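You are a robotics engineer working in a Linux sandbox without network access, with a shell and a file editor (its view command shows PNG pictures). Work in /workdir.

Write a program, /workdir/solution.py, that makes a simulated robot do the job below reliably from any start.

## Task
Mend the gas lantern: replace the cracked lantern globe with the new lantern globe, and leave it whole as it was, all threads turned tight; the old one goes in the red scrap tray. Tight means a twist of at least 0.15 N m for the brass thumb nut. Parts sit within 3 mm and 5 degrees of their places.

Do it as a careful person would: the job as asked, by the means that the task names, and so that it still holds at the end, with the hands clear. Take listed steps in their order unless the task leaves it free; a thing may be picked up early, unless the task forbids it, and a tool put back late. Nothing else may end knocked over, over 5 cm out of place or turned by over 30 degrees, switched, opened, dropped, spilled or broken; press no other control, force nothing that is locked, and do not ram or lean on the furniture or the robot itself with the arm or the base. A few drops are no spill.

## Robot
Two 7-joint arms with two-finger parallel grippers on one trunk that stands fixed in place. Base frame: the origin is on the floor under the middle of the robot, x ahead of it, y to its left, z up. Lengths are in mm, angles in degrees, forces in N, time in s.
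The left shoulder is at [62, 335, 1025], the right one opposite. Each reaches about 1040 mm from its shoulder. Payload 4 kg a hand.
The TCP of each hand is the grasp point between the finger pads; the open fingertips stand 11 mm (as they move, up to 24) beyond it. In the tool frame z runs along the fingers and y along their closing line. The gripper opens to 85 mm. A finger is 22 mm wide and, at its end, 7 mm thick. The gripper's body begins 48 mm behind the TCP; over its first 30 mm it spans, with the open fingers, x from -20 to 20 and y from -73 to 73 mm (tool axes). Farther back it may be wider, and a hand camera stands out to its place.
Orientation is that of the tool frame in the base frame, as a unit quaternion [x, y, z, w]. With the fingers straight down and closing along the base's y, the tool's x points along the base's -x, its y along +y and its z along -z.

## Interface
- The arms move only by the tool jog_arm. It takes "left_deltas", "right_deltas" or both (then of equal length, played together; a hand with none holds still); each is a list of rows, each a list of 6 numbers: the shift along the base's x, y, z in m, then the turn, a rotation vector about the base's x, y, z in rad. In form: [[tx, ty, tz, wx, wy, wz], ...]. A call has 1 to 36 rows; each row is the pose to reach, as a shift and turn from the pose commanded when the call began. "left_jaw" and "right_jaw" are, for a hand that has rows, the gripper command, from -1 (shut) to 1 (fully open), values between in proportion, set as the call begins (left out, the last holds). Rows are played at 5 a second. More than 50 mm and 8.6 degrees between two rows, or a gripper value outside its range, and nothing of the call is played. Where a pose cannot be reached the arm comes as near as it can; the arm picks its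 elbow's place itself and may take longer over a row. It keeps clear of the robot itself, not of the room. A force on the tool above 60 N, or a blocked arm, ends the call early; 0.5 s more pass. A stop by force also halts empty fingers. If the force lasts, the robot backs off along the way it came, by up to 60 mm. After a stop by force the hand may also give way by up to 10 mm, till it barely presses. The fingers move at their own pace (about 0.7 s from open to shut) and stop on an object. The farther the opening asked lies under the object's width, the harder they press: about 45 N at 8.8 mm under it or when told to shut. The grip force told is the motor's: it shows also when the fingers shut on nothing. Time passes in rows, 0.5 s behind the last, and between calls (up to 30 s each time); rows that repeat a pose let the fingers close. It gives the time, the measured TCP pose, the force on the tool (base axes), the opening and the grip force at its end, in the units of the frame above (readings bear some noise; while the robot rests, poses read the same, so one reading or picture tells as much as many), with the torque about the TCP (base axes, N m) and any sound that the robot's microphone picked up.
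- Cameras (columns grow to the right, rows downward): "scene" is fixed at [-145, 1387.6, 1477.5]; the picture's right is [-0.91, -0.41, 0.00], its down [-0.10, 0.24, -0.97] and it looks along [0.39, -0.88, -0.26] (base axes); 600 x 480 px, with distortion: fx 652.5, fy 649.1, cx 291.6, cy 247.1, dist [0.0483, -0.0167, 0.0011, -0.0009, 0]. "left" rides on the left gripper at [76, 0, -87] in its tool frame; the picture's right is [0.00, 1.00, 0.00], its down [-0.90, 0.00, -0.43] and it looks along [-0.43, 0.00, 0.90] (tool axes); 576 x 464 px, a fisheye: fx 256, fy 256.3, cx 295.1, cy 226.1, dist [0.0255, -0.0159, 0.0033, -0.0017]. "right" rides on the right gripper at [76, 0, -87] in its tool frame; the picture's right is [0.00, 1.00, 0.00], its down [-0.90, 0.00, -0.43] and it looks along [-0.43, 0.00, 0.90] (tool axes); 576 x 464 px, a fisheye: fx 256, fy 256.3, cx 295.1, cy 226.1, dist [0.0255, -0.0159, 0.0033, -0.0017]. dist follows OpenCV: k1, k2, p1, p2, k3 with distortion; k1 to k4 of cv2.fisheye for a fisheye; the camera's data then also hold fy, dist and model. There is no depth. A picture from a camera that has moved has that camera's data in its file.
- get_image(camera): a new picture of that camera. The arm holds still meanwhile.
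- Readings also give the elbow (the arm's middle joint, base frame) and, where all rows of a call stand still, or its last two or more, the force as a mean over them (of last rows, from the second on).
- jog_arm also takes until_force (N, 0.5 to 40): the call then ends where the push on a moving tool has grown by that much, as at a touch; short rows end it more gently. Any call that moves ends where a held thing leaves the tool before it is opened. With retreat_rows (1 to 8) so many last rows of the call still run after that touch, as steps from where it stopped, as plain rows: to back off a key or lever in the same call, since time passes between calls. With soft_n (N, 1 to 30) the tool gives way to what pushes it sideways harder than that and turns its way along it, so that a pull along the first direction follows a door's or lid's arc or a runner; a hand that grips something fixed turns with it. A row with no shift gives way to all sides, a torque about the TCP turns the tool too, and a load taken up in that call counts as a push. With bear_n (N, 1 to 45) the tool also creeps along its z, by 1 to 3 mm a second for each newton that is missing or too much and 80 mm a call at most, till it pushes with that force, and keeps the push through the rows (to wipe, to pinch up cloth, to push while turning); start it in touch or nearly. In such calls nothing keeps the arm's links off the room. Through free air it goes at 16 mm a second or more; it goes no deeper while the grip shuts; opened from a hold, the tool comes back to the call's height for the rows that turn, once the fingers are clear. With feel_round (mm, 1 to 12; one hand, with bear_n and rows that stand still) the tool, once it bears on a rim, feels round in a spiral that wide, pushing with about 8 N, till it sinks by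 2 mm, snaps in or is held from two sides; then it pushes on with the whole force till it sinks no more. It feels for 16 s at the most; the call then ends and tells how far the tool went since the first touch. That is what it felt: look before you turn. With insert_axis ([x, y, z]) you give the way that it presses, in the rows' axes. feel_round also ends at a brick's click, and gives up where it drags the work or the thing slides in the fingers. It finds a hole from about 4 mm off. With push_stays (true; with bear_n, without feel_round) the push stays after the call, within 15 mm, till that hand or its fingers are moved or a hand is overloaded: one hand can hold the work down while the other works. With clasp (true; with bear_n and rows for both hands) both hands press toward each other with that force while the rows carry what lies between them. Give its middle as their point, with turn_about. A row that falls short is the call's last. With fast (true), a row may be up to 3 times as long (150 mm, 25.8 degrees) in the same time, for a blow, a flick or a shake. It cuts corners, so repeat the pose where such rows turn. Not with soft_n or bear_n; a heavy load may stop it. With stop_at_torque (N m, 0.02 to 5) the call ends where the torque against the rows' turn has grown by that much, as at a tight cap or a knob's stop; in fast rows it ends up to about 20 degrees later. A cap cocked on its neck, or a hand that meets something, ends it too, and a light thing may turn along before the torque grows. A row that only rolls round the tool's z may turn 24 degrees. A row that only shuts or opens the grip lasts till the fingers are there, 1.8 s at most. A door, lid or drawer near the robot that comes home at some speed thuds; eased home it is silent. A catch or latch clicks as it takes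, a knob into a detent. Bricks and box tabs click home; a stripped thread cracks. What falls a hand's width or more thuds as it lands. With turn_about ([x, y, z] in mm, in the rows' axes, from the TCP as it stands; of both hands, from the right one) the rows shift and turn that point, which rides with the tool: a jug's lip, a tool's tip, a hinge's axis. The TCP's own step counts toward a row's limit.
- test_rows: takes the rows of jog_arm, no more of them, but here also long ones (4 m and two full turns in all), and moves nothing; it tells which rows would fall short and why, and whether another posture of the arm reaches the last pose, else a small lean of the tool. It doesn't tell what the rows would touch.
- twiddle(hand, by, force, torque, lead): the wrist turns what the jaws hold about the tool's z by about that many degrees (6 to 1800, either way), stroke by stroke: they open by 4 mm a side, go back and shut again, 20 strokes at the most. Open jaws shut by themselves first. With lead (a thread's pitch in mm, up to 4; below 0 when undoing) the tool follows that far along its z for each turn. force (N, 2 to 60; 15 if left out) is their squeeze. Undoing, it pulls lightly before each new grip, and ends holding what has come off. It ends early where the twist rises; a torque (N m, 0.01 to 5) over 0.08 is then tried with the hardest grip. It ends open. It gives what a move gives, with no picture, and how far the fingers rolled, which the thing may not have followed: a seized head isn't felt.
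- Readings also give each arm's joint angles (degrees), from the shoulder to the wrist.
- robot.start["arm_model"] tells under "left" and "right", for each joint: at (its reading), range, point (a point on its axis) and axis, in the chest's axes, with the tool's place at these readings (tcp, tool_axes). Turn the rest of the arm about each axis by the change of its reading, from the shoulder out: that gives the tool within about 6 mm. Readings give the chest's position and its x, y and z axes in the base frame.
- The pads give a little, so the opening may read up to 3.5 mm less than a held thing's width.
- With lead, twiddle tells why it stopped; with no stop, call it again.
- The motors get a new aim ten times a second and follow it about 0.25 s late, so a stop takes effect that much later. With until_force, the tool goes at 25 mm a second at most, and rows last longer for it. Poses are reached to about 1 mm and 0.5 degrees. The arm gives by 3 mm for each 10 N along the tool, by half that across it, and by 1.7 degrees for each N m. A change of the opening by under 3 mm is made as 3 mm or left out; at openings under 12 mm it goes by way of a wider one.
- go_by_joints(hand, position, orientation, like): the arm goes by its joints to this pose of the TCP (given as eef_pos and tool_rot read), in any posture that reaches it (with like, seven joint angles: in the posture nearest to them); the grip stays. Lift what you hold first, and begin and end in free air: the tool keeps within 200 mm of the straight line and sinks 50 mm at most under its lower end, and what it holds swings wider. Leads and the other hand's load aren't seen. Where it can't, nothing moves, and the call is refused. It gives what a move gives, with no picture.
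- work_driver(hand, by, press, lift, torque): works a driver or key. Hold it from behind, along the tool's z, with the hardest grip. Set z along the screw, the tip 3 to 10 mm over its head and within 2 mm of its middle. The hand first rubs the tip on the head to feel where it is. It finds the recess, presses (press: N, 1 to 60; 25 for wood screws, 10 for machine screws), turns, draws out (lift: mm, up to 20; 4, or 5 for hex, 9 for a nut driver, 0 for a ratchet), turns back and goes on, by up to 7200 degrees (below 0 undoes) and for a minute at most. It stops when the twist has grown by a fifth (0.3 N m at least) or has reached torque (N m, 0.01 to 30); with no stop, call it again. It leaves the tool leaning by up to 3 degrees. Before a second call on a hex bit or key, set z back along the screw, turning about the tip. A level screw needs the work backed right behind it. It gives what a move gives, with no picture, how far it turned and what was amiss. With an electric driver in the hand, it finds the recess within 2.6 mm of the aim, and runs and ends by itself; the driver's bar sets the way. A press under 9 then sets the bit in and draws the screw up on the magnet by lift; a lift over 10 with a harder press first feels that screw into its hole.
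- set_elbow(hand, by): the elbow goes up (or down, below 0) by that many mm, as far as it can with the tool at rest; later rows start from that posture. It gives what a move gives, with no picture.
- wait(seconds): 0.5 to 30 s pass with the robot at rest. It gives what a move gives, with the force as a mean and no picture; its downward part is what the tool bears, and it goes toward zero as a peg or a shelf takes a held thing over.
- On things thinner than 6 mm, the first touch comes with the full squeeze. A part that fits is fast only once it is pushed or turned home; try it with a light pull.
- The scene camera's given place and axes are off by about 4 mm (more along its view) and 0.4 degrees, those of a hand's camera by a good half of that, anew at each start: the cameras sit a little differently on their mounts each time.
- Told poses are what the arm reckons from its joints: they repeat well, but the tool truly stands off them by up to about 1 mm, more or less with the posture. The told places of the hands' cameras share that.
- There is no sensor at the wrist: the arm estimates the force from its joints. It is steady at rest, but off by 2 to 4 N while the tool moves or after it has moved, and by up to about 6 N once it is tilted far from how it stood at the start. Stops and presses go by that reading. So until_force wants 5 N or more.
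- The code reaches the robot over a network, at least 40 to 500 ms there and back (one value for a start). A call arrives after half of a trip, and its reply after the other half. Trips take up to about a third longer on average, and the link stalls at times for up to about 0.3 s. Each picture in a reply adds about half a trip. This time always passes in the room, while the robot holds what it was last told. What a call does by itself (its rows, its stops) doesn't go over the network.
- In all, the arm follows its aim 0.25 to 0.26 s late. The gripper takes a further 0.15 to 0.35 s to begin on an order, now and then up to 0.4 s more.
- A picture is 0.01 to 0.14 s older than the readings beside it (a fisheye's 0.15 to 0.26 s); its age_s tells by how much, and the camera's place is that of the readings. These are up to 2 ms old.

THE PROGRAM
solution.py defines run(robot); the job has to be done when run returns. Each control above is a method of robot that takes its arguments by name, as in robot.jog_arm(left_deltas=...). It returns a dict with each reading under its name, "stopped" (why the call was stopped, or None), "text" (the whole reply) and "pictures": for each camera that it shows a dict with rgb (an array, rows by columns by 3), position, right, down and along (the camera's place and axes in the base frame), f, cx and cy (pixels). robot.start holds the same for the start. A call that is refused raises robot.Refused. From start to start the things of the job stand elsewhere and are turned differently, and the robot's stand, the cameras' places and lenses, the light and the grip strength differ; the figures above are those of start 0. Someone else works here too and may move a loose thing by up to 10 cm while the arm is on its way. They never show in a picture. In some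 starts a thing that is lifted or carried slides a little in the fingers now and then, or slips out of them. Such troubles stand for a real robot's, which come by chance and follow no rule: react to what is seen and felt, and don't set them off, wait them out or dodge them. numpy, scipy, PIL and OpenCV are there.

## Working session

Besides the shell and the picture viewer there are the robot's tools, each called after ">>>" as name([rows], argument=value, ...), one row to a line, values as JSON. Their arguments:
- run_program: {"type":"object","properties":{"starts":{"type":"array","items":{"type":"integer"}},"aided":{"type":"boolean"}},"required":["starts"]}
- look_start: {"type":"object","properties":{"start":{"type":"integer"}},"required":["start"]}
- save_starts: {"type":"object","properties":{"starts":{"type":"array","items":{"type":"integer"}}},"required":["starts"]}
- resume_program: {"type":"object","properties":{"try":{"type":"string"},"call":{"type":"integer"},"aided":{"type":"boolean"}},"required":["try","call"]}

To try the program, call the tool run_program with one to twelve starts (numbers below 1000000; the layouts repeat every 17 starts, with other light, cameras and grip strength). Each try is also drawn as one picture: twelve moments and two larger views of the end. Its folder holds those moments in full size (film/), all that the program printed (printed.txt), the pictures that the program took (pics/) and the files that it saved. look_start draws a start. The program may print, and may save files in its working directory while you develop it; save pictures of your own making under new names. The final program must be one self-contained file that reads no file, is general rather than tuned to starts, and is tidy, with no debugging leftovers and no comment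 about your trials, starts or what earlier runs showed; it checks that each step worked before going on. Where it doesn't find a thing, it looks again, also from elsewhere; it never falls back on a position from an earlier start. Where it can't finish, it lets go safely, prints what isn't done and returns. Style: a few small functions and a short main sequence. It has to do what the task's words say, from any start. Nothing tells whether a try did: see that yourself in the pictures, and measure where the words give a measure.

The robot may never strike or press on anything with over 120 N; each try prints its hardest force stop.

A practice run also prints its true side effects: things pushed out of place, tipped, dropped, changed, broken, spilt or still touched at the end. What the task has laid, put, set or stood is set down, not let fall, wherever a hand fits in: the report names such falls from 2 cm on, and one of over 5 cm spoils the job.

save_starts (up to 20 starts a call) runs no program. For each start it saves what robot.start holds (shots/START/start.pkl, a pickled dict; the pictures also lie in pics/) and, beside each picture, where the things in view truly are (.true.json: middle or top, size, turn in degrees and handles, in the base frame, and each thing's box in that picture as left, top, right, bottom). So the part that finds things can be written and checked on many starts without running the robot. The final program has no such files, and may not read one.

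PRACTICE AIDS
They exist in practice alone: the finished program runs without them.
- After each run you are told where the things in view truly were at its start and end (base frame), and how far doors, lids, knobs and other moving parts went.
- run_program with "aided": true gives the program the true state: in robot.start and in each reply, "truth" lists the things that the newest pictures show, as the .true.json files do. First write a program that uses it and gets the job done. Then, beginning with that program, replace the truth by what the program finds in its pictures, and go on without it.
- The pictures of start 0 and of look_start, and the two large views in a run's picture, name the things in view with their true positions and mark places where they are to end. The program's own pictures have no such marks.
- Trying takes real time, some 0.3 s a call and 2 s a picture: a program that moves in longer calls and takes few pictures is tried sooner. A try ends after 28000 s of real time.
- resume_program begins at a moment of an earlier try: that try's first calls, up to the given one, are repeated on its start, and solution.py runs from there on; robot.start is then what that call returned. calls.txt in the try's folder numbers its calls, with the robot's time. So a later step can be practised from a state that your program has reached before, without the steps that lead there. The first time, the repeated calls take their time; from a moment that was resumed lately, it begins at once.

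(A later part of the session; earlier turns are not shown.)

```bash
cd /workdir; grep -v "TEXT stops so far" runs/010_start1/printed.txt | sed 's/; plate.*//; s/ M \[[^]]*\]//; s/; wheel.*//' | tr -s ' ' | cut -c1-190 | head -150
```

```text
 TEXT left hand out of reach, approached as far as the arm can: row 7 (row 7: joint 6, 7 at its end (1 is at the shoulder); short by 13.0 mm and 4.0 degrees)
 5.1 l [ 328. 343.9 1199.2] err [ -2. -36.1 -0.8] yaw -58 lean 0 [-0.4 -0.2 11.2] F [0.1 1.3 0.8] w 85.2 0.2 j [111 -38 50 85 32 117 175] 
 7.3 r [ 454.1 -69.8 1160.6] err [-0.9 0.2 0.6] yaw 0 lean 0 [0. 0.1 0.2] F [0.1 1.3 0.4] w 85.2 0.0 j [ 33 23 -1 56 0 101 147] 
survey 7.3 r [ 454.1 -69.8 1160.6] err [-0.9 0.2 0.6] yaw 0 lean 0 [0. 0.1 0.2] F [0.1 1.3 0.4] w 85.2 0.0 j [ 33 23 -1 56 0 101 147] 
 TRUTH new [532.0, -86.0, 894.0] yaw 141.0 tilt 0; lantern [505.0, 50.0, 964.0] yaw -90.0 tilt 0; tray [532.0, 266.0, 872.0] yaw -55.0 tilt 0
 9.6 r [ 454.6 79.4 1150.1] err [-0.4 -0.6 0.1] yaw 0 lean 10 [-0.1 0.1 -0.2] F [ 0.7 0.9 -1.2] w 85.2 0.0 j [ 50 33 1 43 7 98 132] 
survey 9.6 r [ 454.6 79.4 1150.1] err [-0.4 -0.6 0.1] yaw 0 lean 10 [-0.1 0.1 -0.2] F [ 0.7 0.9 -1.2] w 85.2 0.0 j [ 50 33 1 43 7 98 132] 
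 TRUTH new [532.0, -86.0, 894.0] yaw 141.0 tilt 0; lantern [505.0, 50.0, 964.0] yaw -90.0 tilt 0; tray [532.0, 266.0, 872.0] yaw -55.0 tilt 0
 12.2 r [ 504.7 50.8 1111.1] err [-0.3 0.8 1.1] yaw 0 lean 0 [ 0.1 -0.1 0. ] F [0. 1.3 1. ] w 50.4 0.0 j [ 40 42 -1 33 1 105 139] 
nut 12.2 r [ 504.7 50.8 1111.1] err [-0.3 0.8 1.1] yaw 0 lean 0 [ 0.1 -0.1 0. ] F [0. 1.3 1. ] w 50.4 0.0 j [ 40 42 -1 33 1 105 139] 
 TRUTH lantern [505.0, 50.0, 964.0] yaw -90.0 tilt 0
hold 14.9 l [ 408.4 204.3 1117.5] err [ 0.2 -0.6 0.2] yaw -58 lean 50 [ 0.4 -0. -0. ] F [-4. 0.8 0.4] w 85.2 0.1 j [119 -72 36 122 60 74 157] 
hold 18.4 l [504.2 51.9 977.6] err [ 0.7 -0.4 0.4] yaw -58 lean 66 [0.1 0.1 0.3] F [-5.8 2.9 -1.2] w 85.2 0.1 j [143 -97 65 135 120 61 136] 
 elbow [399.1, 575.1, 977.9]
hold 20.5 l [504.2 51.8 977.3] err [ 0.7 -0.5 0.1] yaw -58 lean 66 [ 0.1 -0. 0.3] F [-3.9 0.9 0.1] w 69.5 53.7 j [143 -97 65 135 120 62 136] 
nut 23.7 r [ 505.4 49.8 1110. ] err [ 0.4 -0.2 0. ] yaw -100 lean 0 [-0.1 0.1 0. ] F [-0.5 2.6 0.2] w 50.4 0.2 j [ 45 42 16 33 -11 106 44] 
 TRUTH nut [504.0, 50.0, 1066.0] yaw -90.0 tilt 0
nut 26.7 r [ 505.1 50.5 1109.4] err [ 0.1 0.5 -0.6] yaw -200 lean 0 [-0.1 0. -0. ] F [ 0.1 1. -1.2] w 50.4 0.2 j [ 50 43 34 34 -23 107 -51] 
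 TRUTH nut [504.0, 50.0, 1066.0] yaw -90.0 tilt 0
nut 29.7 r [ 504.9 50.5 1109.6] err [-0.1 0.5 -0.4] yaw -300 lean 0 [ 0. -0.3 -0.3] F [0.3 1. 0.3] w 50.4 0.1 j [ 55 45 54 35 -37 110 -146] 
 TRUTH nut [504.0, 50.0, 1066.0] yaw -90.0 tilt 0
 31.9 r [ 503.8 49.7 1085.2] err [-0.2 -0.3 0.2] yaw -300 lean 0 [-0. -0.2 0. ] F [0.2 1.3 0. ] w 40.4 0.0 j [ 58 45 54 42 -36 104 -144] 
pull 42.8 r [ 503.7 50.2 1086. ] err [-0.3 0.2 -3.8] yaw 0 lean 0 [0. 0.2 0.1] F [-0.2 2.4 -7.6] w 26.0 53.5 j [ 40 41 -1 40 0 100 139] 
pull 59.7 r [ 504.1 49.9 1086.7] err [ 0.1 -0.1 -4. ] yaw 0 lean 0 [-0.2 0.3 0.1] F [ -2.5 2. -10.3] w 27.6 53.9 j [ 32 43 -28 38 19 102 131] 
pull 76.8 r [ 504.2 49.9 1088.6] err [ 0.2 -0.1 -2.9] yaw 0 lean 0 [0. 0.3 0. ] F [-1.4 2.6 -6.2] w 27.6 53.8 j [ 32 43 -26 38 18 102 132] 
pull 93.7 r [ 504. 49.9 1088.3] err [ 0. -0.1 -4. ] yaw 0 lean 0 [0. 0.5 0. ] F [-1.3 1.5 -9.3] w 26.0 53.4 j [ 32 43 -27 38 18 102 132] 
pull 110.9 r [ 503.6 49.9 1089.2] err [-0.4 -0.1 -3.9] yaw 0 lean 0 [-0.1 0.3 0. ] F [-0.1 3.1 -9.5] w 27.6 53.7 j [ 32 43 -26 38 18 102 132] 
pull 128.0 r [ 503.9 49.8 1089.7] err [-0.1 -0.2 -4.3] yaw 0 lean 0 [-0.1 0.5 0. ] F [-3.2 2.4 -8.6] w 27.6 54.1 j [ 32 43 -27 38 18 102 132] 
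pull 145.3 r [ 503.6 49.9 1090.5] err [-0.4 -0.1 -4.3] yaw 0 lean 0 [0. 0.2 0.3] F [-1.1 2.4 -4.2] w 26.0 53.3 j [ 32 43 -26 38 18 102 132] 
pull 162.0 r [ 503.9 50. 1094.4] err [-0.1 0. -1.2] yaw 0 lean 0 [0. 0.1 0.1] F [-0.4 1.6 0.4] w 27.6 53.7 j [ 32 43 -26 37 18 102 132] 
nut_free 162.0 r [ 503.9 50. 1094.4] err [-0.1 0. -1.2] yaw 0 lean 0 [0. 0.1 0.1] F [-0.4 1.6 0.4] w 27.6 53.7 j [ 32 43 -26 37 18 102 132] 
 TRUTH nut [505.0, 49.0, 1075.0] yaw 143.0 tilt 0; lantern [504.0, 50.0, 964.0] yaw -90.0 tilt 0
 163.7 r [ 504. 49.7 1111.5] err [ 0. -0.3 -0.1] yaw 0 lean 0 [0. 0.1 0.1] F [-0.2 1.8 -0.7] w 27.6 53.8 j [ 33 44 -26 32 18 106 133] 
nut_held 163.7 r [ 504. 49.7 1111.5] err [ 0. -0.3 -0.1] yaw 0 lean 0 [0. 0.1 0.1] F [-0.2 1.8 -0.7] w 27.6 53.8 j [ 33 44 -26 32 18 106 133] 
 TRUTH nut [505.0, 49.0, 1092.0] yaw 143.0 tilt 0; lantern [504.0, 50.0, 964.0] yaw -90.0 tilt 0
 TEXT left hand out of reach, approached as far as the arm can: row 6 (row 6: joint 6, 7 at its end (1 is at the shoulder); short by 10.0 mm and 2.0 degrees)
away 170.8 l [ 344.9 346.6 1184.3] err [ 14.9 -33.4 -15.7] yaw -58 lean 0 [-8.1 -5.1 0.1] F [-1.9 -1.7 -1.9] w 85.2 0.0 j [116 -50 40 89 39 118 175] 
spots [ -52. -292. 0.] [ -75. -140. 0.] [ 28. -136. 894.]
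 173.4 r [ 429.4 -89.2 1110.7] err [ 0.4 0.8 -0.9] yaw 0 lean 0 [0. 0.1 0.1] F [-0.5 0.3 -0.1] w 27.6 53.5 j [ 13 20 -30 73 10 90 138] 
carry 173.4 r [ 429.4 -89.2 1110.7] err [ 0.4 0.8 -0.9] yaw 0 lean 0 [0. 0.1 0.1] F [-0.5 0.3 -0.1] w 27.6 53.5 j [ 13 20 -30 73 10 90 138] 
 TRUTH nut [430.0, -90.0, 1091.0] yaw 143.0 tilt 0
low 176.9 r [428.7 -90. 899.2] err [-0.3 0. 0.2] yaw 0 lean 0 [0. 0. 0.] F [ 0.5 0.4 -1.2] w 27.6 54.1 j [ 15 30 -26 100 15 54 133] 
 TRUTH nut [430.0, -90.0, 880.0] yaw 143.0 tilt 0
down 179.4 r [429. -89.6 887.2] err [0. 0.4 8.2] yaw 0 lean 0 [0. 0.1 0. ] F [-0.7 0.1 2.1] w 27.6 53.2 j [ 16 31 -26 101 16 52 132] STOP
put 182.2 r [429. -89.8 932.4] err [ 0. -0.2 0.2] yaw 0 lean -0 [ 0. -0.1 0. ] F [ 0.3 1.3 -1. ] w 45.2 0.1 j [ 14 27 -27 97 14 59 134] 
 TRUTH nut [430.0, -90.0, 868.0] yaw 143.0 tilt 0
 186.6 r [ 504.9 49.3 1110.2] err [-0.1 -0.7 0.2] yaw 0 lean 0 [-0.1 0.2 0.1] F [-0.3 0.5 -0.6] w 50.4 0.1 j [ 33 44 -27 32 19 107 133] 
far 186.6 r [ 504.9 49.3 1110.2] err [-0.1 -0.7 0.2] yaw 0 lean 0 [-0.1 0.2 0.1] F [-0.3 0.5 -0.6] w 50.4 0.1 j [ 33 44 -27 32 19 107 133] 
 TRUTH hood [505.0, 50.0, 1046.0] yaw -90.0 tilt 0
 188.1 r [ 505.5 50. 1115.8] err [ 0.5 0. -0.7] yaw 0 lean 0 [0. 0.1 0.1] F [-1.1 1.5 -0.7] w 50.4 0.0 j [ 34 44 -27 30 19 108 133] 
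near 188.1 r [ 505.5 50. 1115.8] err [ 0.5 0. -0.7] yaw 0 lean 0 [0. 0.1 0.1] F [-1.1 1.5 -0.7] w 50.4 0.0 j [ 34 44 -27 30 19 108 133] 
 TRUTH hood [505.0, 50.0, 1046.0] yaw -90.0 tilt 0
grip 192.3 r [ 505.3 50.1 1071.7] err [0.3 0.1 0.2] yaw 0 lean 0 [0. 0.1 0.1] F [0.2 0.6 0.5] w 30.0 53.9 j [ 31 43 -28 42 18 98 131] 
 TRUTH hood [505.0, 50.0, 1046.0] yaw -90.0 tilt 0
lift 194.2 r [ 504.6 49.7 1096.9] err [-0.4 -0.3 0.4] yaw 0 lean 0 [0. 0.1 0.1] F [ 0.3 2.1 -1.5] w 30.0 54.2 j [ 32 43 -27 36 19 103 132] 
 TRUTH hood [504.0, 49.0, 1071.0] yaw -90.0 tilt 0
held 195.8 r [ 505.1 49.5 1112.8] err [ 0.1 -0.5 -0.2] yaw 0 lean 0 [0. 0.1 0.1] F [-0.5 2.2 -1.4] w 30.0 53.8 j [ 33 44 -27 31 19 107 133] 
 TRUTH hood [504.0, 49.0, 1088.0] yaw -90.0 tilt 0
 198.8 r [ 451.9 -242.6 1113.4] err [-0.1 -0.6 0.4] yaw -12 lean 0 [ 0.2 -0.3 -0. ] F [1. 1.6 0.5] w 30.0 53.6 j [ -8 14 -27 80 6 88 150] 
carry 198.8 r [ 451.9 -242.6 1113.4] err [-0.1 -0.6 0.4] yaw -12 lean 0 [ 0.2 -0.3 -0. ] F [1. 1.6 0.5] w 30.0 53.6 j [ -8 14 -27 80 6 88 150] 
 TRUTH hood [451.0, -243.0, 1087.0] yaw -102.0 tilt 0
low 201.3 r [ 452.4 -241.9 909.5] err [0.4 0.1 0. ] yaw -12 lean 0 [ 0.1 -0.2 -0. ] F [0.1 0.5 0. ] w 29.6 53.9 j [ -4 24 -22 106 11 52 145] 
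 TRUTH hood [451.0, -242.0, 884.0] yaw -107.0 tilt 0
down 204.0 r [ 452. -242.4 897.4] err [ 0. -0.4 7.9] yaw -12 lean 0 [ 0.1 -0.1 -0. ] F [-0.6 1.8 0.3] w 29.6 53.3 j [ -4 25 -22 107 12 50 144] STOP
put 207.5 r [ 452.1 -242.3 941.6] err [ 0.1 0.1 -0.8] yaw -12 lean 0 [ 0.1 -0. 0. ] F [-0.1 1.3 -0.9] w 50.4 0.0 j [ -5 21 -24 103 10 58 146] 
 TRUTH hood [451.0, -243.0, 872.0] yaw -108.0 tilt 0
 212.5 r [ 463.9 50.1 1108.9] err [-0.1 0.1 -1.1] yaw 0 lean 0 [-0.1 0.2 -0.2] F [ 0.9 0.7 -0.4] w 85.2 0.0 j [ 32 38 -30 44 18 101 127] 
rod 212.5 r [ 463.9 50.1 1108.9] err [-0.1 0.1 -1.1] yaw 0 lean 0 [-0.1 0.2 -0.2] F [ 0.9 0.7 -0.4] w 85.2 0.0 j [ 32 38 -30 44 18 101 127] 
 TRUTH lantern [504.0, 50.0, 964.0] yaw -90.0 tilt 0
 214.8 r [ 474. 50.2 1098.9] err [ 0. 0.2 -1.1] yaw 0 lean 35 [-0.1 -0.2 -0.3] F [0.1 0.7 0.7] w 85.2 0.1 j [ 42 22 -24 82 44 67 103] 
rod 214.8 r [ 474. 50.2 1098.9] err [ 0. 0.2 -1.1] yaw 0 lean 35 [-0.1 -0.2 -0.3] F [0.1 0.7 0.7] w 85.2 0.1 j [ 42 22 -24 82 44 67 103] 
 TRUTH lantern [504.0, 50.0, 964.0] yaw -90.0 tilt 0
 218.5 r [ 504.8 49.9 1018.5] err [-0.2 -0.1 -1.5] yaw 0 lean 35 [-0. -0. -0.3] F [0.2 1.8 1.1] w 85.2 0.2 j [ 42 27 -19 89 48 55 97] 
 220.6 r [ 504.8 49.9 1019. ] err [-0.2 -0.1 -1. ] yaw 0 lean 35 [-0. -0.2 -0.3] F [0.3 1.6 1.2] w 58.0 53.3 j [ 42 27 -19 89 48 55 97] 
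grip 220.6 r [ 504.8 49.9 1019. ] err [-0.2 -0.1 -1. ] yaw 0 lean 35 [-0. -0.2 -0.3] F [0.3 1.6 1.2] w 58.0 53.3 j [ 42 27 -19 89 48 55 97] 
 TRUTH cracked [505.0, 50.0, 1006.0] yaw -90.0 tilt 0
lift 222.5 r [ 504.7 50. 1049.4] err [-0.3 0. -0.6] yaw 0 lean 35 [-0. -0. -0.3] F [ 1.2 0.9 -1.5] w 58.0 53.0 j [ 41 25 -20 86 46 59 101] 
 TRUTH cracked [505.0, 50.0, 1036.0] yaw -90.0 tilt 0
 224.6 r [ 505.3 50.1 1128.8] err [ 0.3 0.1 -1.2] yaw 0 lean 35 [-0. 0.1 -0.3] F [ 0.4 0.8 -1.5] w 58.0 53.2 j [ 41 23 -22 74 41 70 110] 
held 224.6 r [ 505.3 50.1 1128.8] err [ 0.3 0.1 -1.2] yaw 0 lean 35 [-0. 0.1 -0.3] F [ 0.4 0.8 -1.5] w 58.0 53.2 j [ 41 23 -22 74 41 70 110] 
 TRUTH cracked [505.0, 50.0, 1116.0] yaw -90.0 tilt 0; tray [532.0, 266.0, 872.0] yaw -55.0 tilt 0
 227.4 r [ 531.8 266.1 1129. ] err [-0.2 0.1 -1. ] yaw 27 lean 35 [ 0.1 -0. -0.4] F [ 0.5 1.8 -0.6] w 58.0 52.8 j [ 51 47 -28 34 43 75 139] 
carry 227.4 r [ 531.8 266.1 1129. ] err [-0.2 0.1 -1. ] yaw 27 lean 35 [ 0.1 -0. -0.4] F [ 0.5 1.8 -0.6] w 58.0 52.8 j [ 51 47 -28 34 43 75 139] 
 TRUTH cracked [532.0, 266.0, 1116.0] yaw -63.0 tilt 0; tray [532.0, 266.0, 872.0] yaw -55.0 tilt 0
 elbow [257.0, -98.0, 1316.1]
 228.9 r [ 531.8 265.8 1128.8] err [-0.2 -0.2 -1.2] yaw 27 lean 35 [ 0.1 -0. -0.4] F [ 0.5 1.8 -0.6] w 58.0 53.7 j [ 51 47 -28 34 43 75 139] 
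carry 228.9 r [ 531.8 265.8 1128.8] err [-0.2 -0.2 -1.2] yaw 27 lean 35 [ 0.1 -0. -0.4] F [ 0.5 1.8 -0.6] w 58.0 53.7 j [ 51 47 -28 34 43 75 139] 
 TRUTH cracked [532.0, 265.0, 1116.0] yaw -63.0 tilt 0
low 231.4 r [531.5 266.4 923.5] err [-0.5 0.4 -0.5] yaw 27 lean 35 [-0.1 -0.1 -0.1] F [0.3 2.8 0.1] w 58.0 53.2 j [ 49 51 -21 64 51 46 118] 
 TRUTH cracked [532.0, 266.0, 910.0] yaw -63.0 tilt 0
down 234.1 r [532.1 266.1 910.7] err [0.1 0.1 6.7] yaw 27 lean 35 [-0.1 -0.1 -0.1] F [0.9 2. 1.2] w 58.0 53.2 j [ 49 51 -21 65 52 44 117] STOP
put 236.8 r [532. 265.6 955.2] err [-0.1 -0.5 -0.5] yaw 27 lean 35 [-0.1 0.1 -0. ] F [ 1.2 2.3 -0.8] w 85.2 0.0 j [ 48 49 -23 62 49 50 122] 
 TRUTH cracked [532.0, 266.0, 898.0] yaw -63.0 tilt 0
 239.3 r [ 531.4 265.7 1129.6] err [-0.7 -0.4 -0.4] yaw 27 lean 35 [-0.1 0.2 0.1] F [1.6 0.8 0.4] w 85.2 0.1 j [ 51 47 -28 34 42 75 140] 
 241.8 r [ 463.7 19.7 1120.1] err [-0.3 -0.3 0.1] yaw 0 lean 0 [ 0. 0.1 -0.2] F [-0.4 1. 0.6] w 85.2 0.1 j [ 27 35 -32 48 18 100 129] 
rod 241.8 r [ 463.7 19.7 1120.1] err [-0.3 -0.3 0.1] yaw 0 lean 0 [ 0. 0.1 -0.2] F [-0.4 1. 0.6] w 85.2 0.1 j [ 27 35 -32 48 18 100 129] 
 TRUTH new [532.0, -86.0, 894.0] yaw 141.0 tilt 0; lantern [504.0, 50.0, 965.0] yaw -90.0 tilt 0
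 244.1 r [ 531.4 -86.2 1119.9] err [-0.6 -0.2 -0.1] yaw 0 lean 15 [-0.1 0.1 -0. ] F [0.1 2.4 0.9] w 85.2 0.1 j [ 13 23 -32 69 22 80 137] 
far 244.1 r [ 531.4 -86.2 1119.9] err [-0.6 -0.2 -0.1] yaw 0 lean 15 [-0.1 0.1 -0. ] F [0.1 2.4 0.9] w 85.2 0.1 j [ 13 23 -32 69 22 80 137] 
 TRUTH new [532.0, -86.0, 894.0] yaw 141.0 tilt 0
 246.4 r [531.7 -85.1 966.8] err [-0.3 0.9 -0.2] yaw 0 lean 15 [-0.1 0.1 -0. ] F [-0.2 -0.6 0.1] w 85.2 0.0 j [ 13 28 -29 90 28 55 128] 
near 246.4 r [531.7 -85.1 966.8] err [-0.3 0.9 -0.2] yaw 0 lean 15 [-0.1 0.1 -0. ] F [-0.2 -0.6 0.1] w 85.2 0.0 j [ 13 28 -29 90 28 55 128] 
 TRUTH new [532.0, -86.0, 894.0] yaw 141.0 tilt 0
grip 250.6 r [532.5 -85.7 922.5] err [0.5 0.3 0.5] yaw 0 lean 15 [-0.2 0.1 -0.1] F [1. 0.7 3. ] w 57.2 53.4 j [ 14 32 -27 94 31 49 125] 
 TRUTH new [532.0, -86.0, 894.0] yaw 141.0 tilt 0
lift 252.5 r [531.8 -86. 947.2] err [-0.2 0. 0.2] yaw 0 lean 15 [-0.1 0.1 -0.1] F [ 0.9 1.5 -0.6] w 57.2 53.4 j [ 13 30 -29 92 29 52 127] 
 TRUTH new [531.0, -86.0, 919.0] yaw 141.0 tilt 0
 TEXT heard: thud | stopped in row 5 (right hand): the held thing left the tool; the commanded pose is now the measured one
 254.7 r [ 532.1 -86.4 1091.3] err [ 0.1 -0.4 -46.7] yaw 0 lean 15 [ 0.2 -0.2 0. ] F [-0.2 1. -1.4] w 17.9 1.4 j [ 11 24 -33 74 23 75 136] STOP
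held 254.7 r [ 532.1 -86.4 1091.3] err [0. 0. 0.] yaw 0 lean 15 [0. 0. 0.] F [-0.2 1. -1.4] w 17.9 1.4 j [ 11 24 -33 74 23 75 136] STOP
 TRUTH new [569.0, -2.0, 889.0] yaw 151.0 tilt 90
 257.8 r [ 459.3 49.3 1137.9] err [ 0.3 -0.7 -0.1] yaw 0 lean 15 [0.1 0. 0.1] F [-2.4 0.4 0.3] w 0.0 39.5 j [ 33 29 -33 58 28 90 120] 
carry 257.8 r [ 459.3 49.3 1137.9] err [ 0.3 -0.7 -0.1] yaw 0 lean 15 [0.1 0. 0.1] F [-2.4 0.4 0.3] w 0.0 39.5 j [ 33 29 -33 58 28 90 120] 
 TRUTH new [569.0, -2.0, 889.0] yaw 151.0 tilt 90; lantern [504.0, 50.0, 965.0] yaw -90.0 tilt 0
 260.2 r [ 503.9 50.4 1138.5] err [-0.1 0.4 0.5] yaw 0 lean 15 [0.1 0. 0.1] F [0. 0.7 0.4] w 0.0 39.0 j [ 33 34 -32 49 30 92 125] 
over 260.2 r [ 503.9 50.4 1138.5] err [-0.1 0.4 0.5] yaw 0 lean 15 [0.1 0. 0.1] F [0. 0.7 0.4] w 0.0 39.0 j [ 33 34 -32 49 30 92 125] 
 TRUTH new [569.0, -2.0, 889.0] yaw 151.0 tilt 90; lantern [504.0, 50.0, 965.0] yaw -90.0 tilt 0
 262.5 r [ 502.2 50.5 1093.4] err [-1.8 0.5 43.4] yaw 0 lean 15 [ 1.8 -2.2 -0.1] F [-5.1 -5.5 55.8] w 0.0 44.3 j [ 30 31 -32 63 30 80 120] 
over 262.5 r [ 502.2 50.5 1093.4] err [-1.8 0.5 43.4] yaw 0 lean 15 [ 1.8 -2.2 -0.1] F [-5.1 -5.5 55.8] w 0.0 44.3 j [ 30 31 -32 63 30 80 120] 
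 TRUTH new [569.0, -2.0, 889.0] yaw 151.0 tilt 90; lantern [504.0, 50.0, 964.0] yaw -90.0 tilt 0
down 264.2 r [ 502.8 50.7 1094. ] err [-1.2 0.7 68. ] yaw 0 lean 15 [ 1.8 -2.3 -0.2] F [-2.4 -0.7 3.7] w 0.0 39.2 j [ 30 31 -32 63 30 80 120] STOP
 266.2 r [ 503.4 51.1 1092.1] err [ 0.6 0.4 -1.9] yaw -0 lean 17 [-0.3 0.1 0. ] F [ 1.2 1.1 -0.3] w 84.8 0.0 j [ 32 32 -31 61 31 82 120] 
 267.4 r [ 503.5 50.9 1108.6] err [ 0.7 0.2 -1.4] yaw -0 lean 17 [-0.2 0.1 0. ] F [ 1.2 0.8 -0.1] w 84.8 0.2 j [ 32 32 -31 58 31 85 122] 
put 267.4 r [ 503.5 50.9 1108.6] err [ 0.7 0.2 -1.4] yaw -0 lean 17 [-0.2 0.1 0. ] F [ 1.2 0.8 -0.1] w 84.8 0.2 j [ 32 32 -31 58 31 85 122] 
 TRUTH new [569.0, -2.0, 889.0] yaw 151.0 tilt 90; lantern [504.0, 50.0, 965.0] yaw -90.0 tilt 0
 269.3 r [ 503.2 50.4 1108.8] err [ 0.4 -0.3 -1.2] yaw 0 lean 0 [-0.2 0.1 -0.1] F [-0.7 -0.3 0.2] w 84.8 0.2 j [ 32 45 -33 32 23 107 131] 
 272.7 r [ 452.6 -242.3 1108.2] err [ 1.6 0.7 -1.8] yaw -12 lean 0 [0.1 0.3 0.1] F [-0.1 0.5 0.1] w 50.1 0.1 j [-13 15 -34 80 8 87 148] 
far 272.7 r [ 452.6 -242.3 1108.2] err [ 1.6 0.7 -1.8] yaw -12 lean 0 [0.1 0.3 0.1] F [-0.1 0.5 0.1] w 50.1 0.1 j [-13 15 -34 80 8 87 148] 
 TRUTH hood [451.0, -243.0, 872.0] yaw -108.0 tilt 0
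 275.2 r [ 451.8 -242.5 940.4] err [ 0.8 0.5 -2.1] yaw -12 lean 0 [ 0.1 0.3 -0. ] F [0.2 1.1 0.5] w 50.1 0.0 j [-11 23 -32 103 14 58 142] 
near 275.2 r [ 451.8 -242.5 940.4] err [ 0.8 0.5 -2.1] yaw -12 lean 0 [ 0.1 0.3 -0. ] F [0.2 1.1 0.5] w 50.1 0.0 j [-11 23 -32 103 14 58 142] 
 TRUTH hood [451.0, -243.0, 872.0] yaw -108.0 tilt 0
grip 278.9 r [ 452.5 -242.9 895.7] err [ 1.5 0.1 -1.8] yaw -12 lean 0 [ 0.1 0.2 -0. ] F [ 0.5 -0.1 -0.1] w 29.6 53.6 j [-10 27 -30 107 17 51 140] 
 TRUTH hood [451.0, -243.0, 872.0] yaw -108.0 tilt 0
lift 281.5 r [ 451.5 -243.6 920.5] err [ 0.5 -0.6 -2. ] yaw -12 lean 0 [ 0.1 0.3 -0. ] F [-0.2 1.8 -0.4] w 29.6 54.1 j [-11 24 -32 105 15 55 141] 
 TRUTH hood [451.0, -244.0, 897.0] yaw -108.0 tilt 0
 284.0 r [ 451.5 -243.6 1114.7] err [ 0.5 -0.6 -1.3] yaw -12 lean 0 [0.1 0.2 0.1] F [ 1.2 -0.6 0.4] w 29.6 53.8 j [-14 15 -35 79 8 88 148] 
held 284.0 r [ 451.5 -243.6 1114.7] err [ 0.5 -0.6 -1.3] yaw -12 lean 0 [0.1 0.2 0.1] F [ 1.2 -0.6 0.4] w 29.6 53.8 j [-14 15 -35 79 8 88 148] 
 TRUTH hood [451.0, -244.0, 1090.0] yaw -108.0 tilt 0
 287.9 r [ 444.9 49.2 1114.9] err [ 0.9 -0.8 -1.1] yaw 0 lean 0 [0. 0.3 0.1] F [ 0.4 0.4 -0.3] w 29.6 54.1 j [ 30 37 -37 47 22 101 124] 
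carry 287.9 r [ 444.9 49.2 1114.9] err [ 0.9 -0.8 -1.1] yaw 0 lean 0 [0. 0.3 0.1] F [ 0.4 0.4 -0.3] w 29.6 54.1 j [ 30 37 -37 47 22 101 124] 
 TRUTH hood [444.0, 49.0, 1091.0] yaw -96.0 tilt 0; lantern [504.0, 50.0, 965.0] yaw -90.0 tilt 0
 289.6 r [ 504.9 48.8 1112.1] err [ 0.9 -1.2 -1.9] yaw 0 lean 0 [0. 0.3 0.2] F [-0.9 1.3 0.3] w 29.6 53.9 j [ 31 45 -35 31 25 108 131] 
over 289.6 r [ 504.9 48.8 1112.1] err [ 0.9 -1.2 -1.9] yaw 0 lean 0 [0. 0.3 0.2] F [-0.9 1.3 0.3] w 29.6 53.9 j [ 31 45 -35 31 25 108 131] 
 TRUTH hood [505.0, 49.0, 1089.0] yaw -96.0 tilt 0; lantern [504.0, 50.0, 965.0] yaw -90.0 tilt 0
down 294.1 r [ 505.2 49.5 1064.3] err [ 1.2 -0.5 -1.7] yaw 0 lean 0 [0. 0.3 0.1] F [1. 0.7 0.4] w 29.6 54.1 j [ 28 44 -36 43 24 98 128] 
down 294.1 r [ 505.2 49.5 1064.3] err [ 1.2 -0.5 -1.7] yaw 0 lean 0 [0. 0.3 0.1] F [1. 0.7 0.4] w 29.6 54.1 j [ 28 44 -36 43 24 98 128] 
 TRUTH hood [505.0, 49.0, 1041.0] yaw -96.0 tilt 0; lantern [504.0, 50.0, 965.0] yaw -90.0 tilt 0
 295.9 r [ 505.1 49.5 1064.7] err [ 1.1 -0.5 -1.3] yaw 0 lean 0 [0. 0.2 0.1] F [1.1 0.3 1.1] w 50.4 0.1 j [ 28 44 -36 43 24 98 128] 
 297.2 r [ 504.9 49.1 1108.1] err [ 0.9 -0.9 -1.9] yaw 0 lean 0 [0. 0.5 0.2] F [ 0.2 0. -0.4] w 50.4 0.0 j [ 31 45 -35 32 25 107 131] 
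```

```bash
cd /workdir; ls; ls dev runs; cat dev/base2.py; echo ------; cat dev/e9.py; echo -----; cat dev/cam.py; cat dev/mont.py
```

```text
dev
pics
runs
shots
solution.py
start0
dev:
base.py
base2.py
cam.py
e1.py
e2.py
e3.py
e4.py
e5.py
e6.py
e7.py
e8.py
e9.py
mont.py

runs:
002_start4
003_start4
004_start4
005_start4
006_start4
007_start4
008_start4
009_start4
010_start1
010_start8
import numpy as np, cv2, pickle
from scipy.spatial.transform import Rotation as Rot

DOWN = Rot.from_quat([0, 1, 0, 0])
def attitude(yaw, lean):
    return Rot.from_euler('yz', [-lean, yaw], degrees=True) * DOWN

class World:
    def __init__(s, robot):
        s.r = robot; s.last = robot.start; s.n = 0; s.truth = {}
        s.note(robot.start)
    def note(s, rep):
        if 'left_eef_pos' in rep: s.last = rep
        extra = [l for l in rep['text'].split('\n') if not l.startswith(('time_s', 'left_', 'right_', 'chest', 'right joints', 'left joints', 'taken'))]
        if extra and 'changed by as much' not in extra[0]: print('   TEXT', ' | '.join(extra)[:400])
        for t in rep.get('truth', []) or []:
            if 'centre' in t: s.truth[t['name']] = t
        return rep
    def pic(s, cam, tag=''):
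        rep = s.note(s.r.get_image(camera=cam))
        p = rep['pictures'][cam]
        s.n += 1
        pickle.dump(dict(pic=p, truth=dict(s.truth), read={k: v for k, v in s.last.items() if k != 'pictures'}), open(f'p{s.n:03d}_{cam}_{tag}.pkl', 'wb'))
        return p
    def tr(s, *names):
        print('   TRUTH', '; '.join(f"{n.split()[0] if 'globe' in n else n.split()[-1]} {t['centre']} yaw {t.get('yaw')} tilt {t.get('tilt')}" for n, t in s.truth.items() if any(k in n for k in names)))
    def at(s, name): return np.array(next(t for n, t in s.truth.items() if name in n)['centre'], float)

class Arm:
    def __init__(s, w, name):
        s.w, s.name = w, name
        s.yaw = -100.; s.sync()
    def read(s, key): return s.w.last[f'{s.name}_{key}']
    pos = property(lambda s: np.array(s.read('eef_pos'), float))
    rot = property(lambda s: Rot.from_quat(s.read('tool_rot')))
    F = property(lambda s: np.array(s.read('wrist_force'), float))
    width = property(lambda s: s.read('width'))
    def sync(s):
        s.p, s.R = s.pos, s.rot
        y, z = s.R.apply([0, 1, 0]), s.R.apply([0, 0, 1])
        yaw = np.degrees(np.arctan2(-y[0], y[1]))
        s.yaw += (yaw - s.yaw + 180) % 360 - 180
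        s.lean = np.degrees(np.arctan2(z[0] * y[1] - z[1] * y[0], -z[2]))
    def show(s, tag=''):
        e = (s.rot * s.R.inv()).as_rotvec(degrees=True).round(1)
        print(f"{tag:6s}", s.w.last['time_s'], s.name[0], s.pos, 'err', (s.pos - s.p).round(1), f'yaw {s.yaw:.0f} lean {s.lean:.0f}', e, 'F', s.F, 'M', s.read('moment'), 'w', s.width, s.read('finger_force'), 'j', np.round(s.read('joint angles')).astype(int), 'STOP' if s.w.last['stopped'] else '')
    def go(s, p=None, yaw=None, lean=None, jaw=None, step=35., turn=7.5, hold=0, tag='', quiet=False, **kw):
        p = s.p if p is None else np.array(p, float)
        yaw = s.yaw if yaw is None else yaw
        lean = s.lean if lean is None else lean
        n = int(max(1, np.ceil(np.linalg.norm(p - s.p) / step), np.ceil(np.hypot(yaw - s.yaw, lean - s.lean) / turn)))
        n = min(n, 36 - hold)
        rows, w = [], np.zeros(3)
        for t in np.arange(1, n + 1) / n:
            R = attitude(s.yaw + t * (yaw - s.yaw), s.lean + t * (lean - s.lean))
            v = (R * s.R.inv()).as_rotvec()
            v2 = v * (1 - 2 * np.pi / max(np.linalg.norm(v), 1e-9))
            w = min((v, v2), key=lambda u: np.linalg.norm(u - w))
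            rows.append([*(t * (p - s.p) / 1000), *w])
        rows += [rows[-1]] * hold
        a = {s.name + '_deltas': rows}
        if jaw is not None: a[s.name + '_jaw'] = float(np.clip(jaw / 42.5 - 1, -1, 1))
        rep = s.w.note(s.w.r.jog_arm(**a, **kw))
        s.p, s.R, s.yaw, s.lean = p, R, yaw, lean
        if not quiet: s.show(tag)
        if rep['stopped'] or 'out of reach' in rep['text']: s.sync()
        return rep
    def by(s, d, **kw): return s.go(s.p + d, **kw)
    def up(s, z, **kw): return s.go([s.p[0], s.p[1], z], **kw)
    def pic(s, tag): return s.w.pic(s.name, tag)
------
def run(robot):
    w = World(robot); R = Arm(w, 'right'); Lh = Arm(w, 'left')
    def axis(): return w.at('gas') * [1, 1, 0]
    def Z(z): return np.array([0, 0, z], float)
    def yaw_at(p): return min(0, np.degrees(np.arctan2(p[1] + 335, p[0] - 62)) - 25)
    STANDBY = [330, 380, 1200]
    def hold():
        A = axis(); d = attitude(-58, 66).apply([0, 0, 1])
        Lh.go(A + Z(976) - 200 * d + Z(60), -58, 50, jaw=85, tag='hold')
        Lh.go(A + Z(976) - 60 * d, -58, 66, quiet=True)
        Lh.go(A + Z(976) - 3 * d, step=15, tag='hold'); print('   elbow', Lh.read('elbow'))
        Lh.go(jaw=0, tag='hold')
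    def unhold():
        d = attitude(-58, 66).apply([0, 0, 1])
        Lh.go(jaw=85, quiet=True); Lh.by(-57 * d, step=20, quiet=True)
        Lh.go(Lh.p - 140 * d + Z(60), -58, 50, quiet=True)
        Lh.go(STANDBY, -58, 0, tag='away')
    def check(tag, *names):
        R.pic(tag); R.show(tag); w.tr(*names)
    A = axis()
    Lh.go(STANDBY, -58, 0)
    R.go(A + [-50, -120, 1160], 0, 0); check('survey', 'new', 'gas', 'tray')
    R.go(A + [-50, 30, 1150], 0, 10); check('survey', 'new', 'gas', 'tray')
    A = axis()
    R.go(A + [0, 0, 1110], 0, 0, jaw=50); check('nut', 'gas')
    hold()
    for y in (-100, -200, -300):
        R.go(None, y, turn=22, quiet=True); check('nut', 'nut')
    P = w.at('nut') + Z(19)
    R.go(P, jaw=40, step=15)
    for k in range(10):
        R.go(jaw=0, quiet=True)
        R.go(P + Z(.8), 0, turn=8.3 if k == 0 else 23, quiet=True)
        P[2] += .83
        z = R.pos[2]
        R.go(P + Z(4), hold=1, tag='pull')
        if R.pos[2] - z > 2.5: break
        R.go(P, quiet=True); R.go(jaw=38, quiet=True); R.go(None, -300, turn=23, quiet=True)
    check('nut_free', 'nut', 'gas')
    R.by(Z(16), step=8); check('nut_held', 'nut', 'gas')
    unhold()
    G = w.at('new'); A = axis()
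    def spot(taken, r):
        c = [A + [dx, dy, 0] for dx in np.arange(-95 + r, 70 - r, 5.) for dy in np.arange(-335 + r, -120, 5.)]
        return max(c, key=lambda q: min(np.linalg.norm((q - t)[:2] * [1, .75]) - tr for t, tr in taken))
    Hs = spot([(G, 29), (A, 54)], 43); Ns = spot([(G, 29), (A, 54), (Hs, 43)], 20)
    print('spots', Hs - A, Ns - A, G - A)
    def put(p, z, lean, jaw, name, yaw=None):
        R.go([p[0], p[1], R.p[2]], yaw_at(p) if yaw is None else yaw, lean); check('carry', name)
        R.up(z + 12, quiet=True); check('low', name)
        R.up(z - 8, step=3, until_force=5, tag='down')
        R.go(jaw=jaw, quiet=True); R.by(Z(45), quiet=True); check('put', name)
    def take(name, dz, lean, jaw, yaw=None):
        p = w.at(name)
        R.go([p[0], p[1], max(R.p[2], 1000)], yaw_at(p) if yaw is None else yaw, lean, jaw=jaw); check('far', name)
        p = w.at(name)
        R.go(p + Z(dz + 45)); check('near', name)
        p = w.at(name)
        R.go(p + Z(dz), step=15, hold=1, quiet=True); R.go(jaw=0, quiet=True); check('grip', name)
        R.by(Z(25), step=10, quiet=True); check('lift', name)
    put(Ns, 887, 0, 45, 'nut')
    R.up(1110, quiet=True)
    take('hood', 25.5, 0, 50); R.up(1113, quiet=True); check('held', 'hood')
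    put(Hs, 897.5, 0, 50, 'hood')
    R.up(1110, quiet=True); A = axis()
    R.go(A + [-40, 0, 1110], 0, 0, jaw=85); check('rod', 'gas')
    R.go(A + [-30, 0, 1100], 0, 35); check('rod', 'gas')
    R.go(w.at('cracked') + [-30, 0, 60], step=20, quiet=True)
    R.go(w.at('cracked') + Z(14), step=15, hold=1); R.go(jaw=0); check('grip', 'cracked')
    R.by(Z(30), step=10, quiet=True); check('lift', 'cracked')
    R.by(Z(80), step=20); check('held', 'cracked', 'tray')
    T = w.at('tray'); y = np.degrees(np.arctan2(T[1] + 335, T[0] - 62)) - 25
    R.go([T[0], T[1], R.p[2]], y); check('carry', 'cracked', 'tray'); print('   elbow', R.read('elbow'))
    T = w.at('tray')
    put(T, 912, 35, 85, 'cracked', y)
    R.up(1130); R.go(A + [-40, -30, 1120], 0, 0); check('rod', 'gas', 'new')
    take('new', 28, 15, 85)
    R.up(1138); check('held', 'new')
    A = axis()
    R.go(A + [-45, 0, 1138], 0); check('carry', 'new', 'gas')
    A = axis(); off = (R.pos - w.at('new'))
    R.go(A + [0, 0, 1138]); check('over', 'new', 'gas')
    R.up(1050, step=20); check('over', 'new', 'gas')
    R.up(1026, step=3, until_force=5, tag='down'); R.go(jaw=85); R.up(1110); check('put', 'new', 'gas')
    R.go(None, 0, 0)
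    take('hood', 25.5, 0, 50); R.up(1116); check('held', 'hood')
    A = axis(); R.go(A + [-60, 0, 1116], 0); check('carry', 'hood', 'gas')
    A = axis(); R.go(A + [0, 0, 1114]); check('over', 'hood', 'gas')
    R.up(1066, step=3, until_force=6, tag='down'); check('down', 'hood', 'gas')
    R.go(jaw=50); R.up(1110); check('put', 'hood', 'gas')
    take('nut', 19, 0, 45); R.up(1116); check('held', 'nut')
    hold()
    A = axis(); R.go(A + [10, 0, 1112], 0); check('carry', 'nut', 'gas')
    A = axis(); R.go(A + [0, 0, 1104]); check('over', 'nut', 'gas')
    R.up(1085, step=3, until_force=6, tag='down'); check('down', 'nut', 'gas')
    P = R.p.copy()
    for k in range(10):
        R.go(P - Z(3), quiet=True)
        r = R.go(P - Z(3.8), -300, turn=15, stop_at_torque=.3, tag='screw')
        if r['stopped']: break
        P[2] = R.pos[2]
        R.go(P, quiet=True); R.go(jaw=38, quiet=True); R.go(None, 0, turn=23, quiet=True); R.go(jaw=0, quiet=True)
    check('tight', 'nut', 'gas')
    R.go(jaw=45); R.go(None, -60, turn=23); R.up(1110); unhold(); check('end', 'nut', 'gas', 'hood', 'globe')
-----
import numpy as np, cv2, pickle, glob
def project(c, P):
    q = (np.asarray(P, float) - c['position']) @ np.array([c['right'], c['down'], c['along']]).T
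    if c['model'] == 'fisheye':
        r = np.hypot(q[..., 0], q[..., 1]) + 1e-9
        t = np.arctan2(r, q[..., 2]); k = c['dist']
        s = t * (1 + k[0]*t**2 + k[1]*t**4 + k[2]*t**6 + k[3]*t**8) / r
    else:
        r2 = (q[..., 0]**2 + q[..., 1]**2) / q[..., 2]**2; k = c['dist']
        s = (1 + k[0]*r2 + k[1]*r2**2) / q[..., 2]
    return np.stack([c['cx'] + c['f']*s*q[..., 0], c['cy'] + c['fy']*s*q[..., 1]], -1)
def sample(c, P, img=None, interp=cv2.INTER_LINEAR):
    uv = project(c, P).astype(np.float32)
    return cv2.remap(c['rgb'] if img is None else img, uv[..., 0], uv[..., 1], interp)
def ortho(c, x0, x1, y0, y1, z, res):
    X, Y = np.meshgrid(np.arange(x1, x0, -res), np.arange(y1, y0, -res), indexing='ij')
    return sample(c, np.stack([X, Y, np.full_like(X, z, dtype=float)], -1), interp=cv2.INTER_CUBIC)
def load(pat): return pickle.load(open(sorted(glob.glob(pat))[0], 'rb'))
import sys
from PIL import Image
# usage: mont.py out cols scale [crop l,t,r,b|-] files...
out, cols, sc, crop = sys.argv[1], int(sys.argv[2]), float(sys.argv[3]), sys.argv[4]
ims = [Image.open(f).convert('RGB') for f in sys.argv[5:]]
if crop != '-': ims = [i.crop(tuple(map(int, crop.split(',')))) for i in ims]
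ims = [i.resize((int(i.width*sc), int(i.height*sc)), Image.LANCZOS) for i in ims]
w, h = max(i.width for i in ims), max(i.height for i in ims)
M = Image.new('RGB', (w*cols, h*((len(ims)+cols-1)//cols)))
for k, i in enumerate(ims): M.paste(i, ((k%cols)*w, (k//cols)*h))
M.save(out)
```

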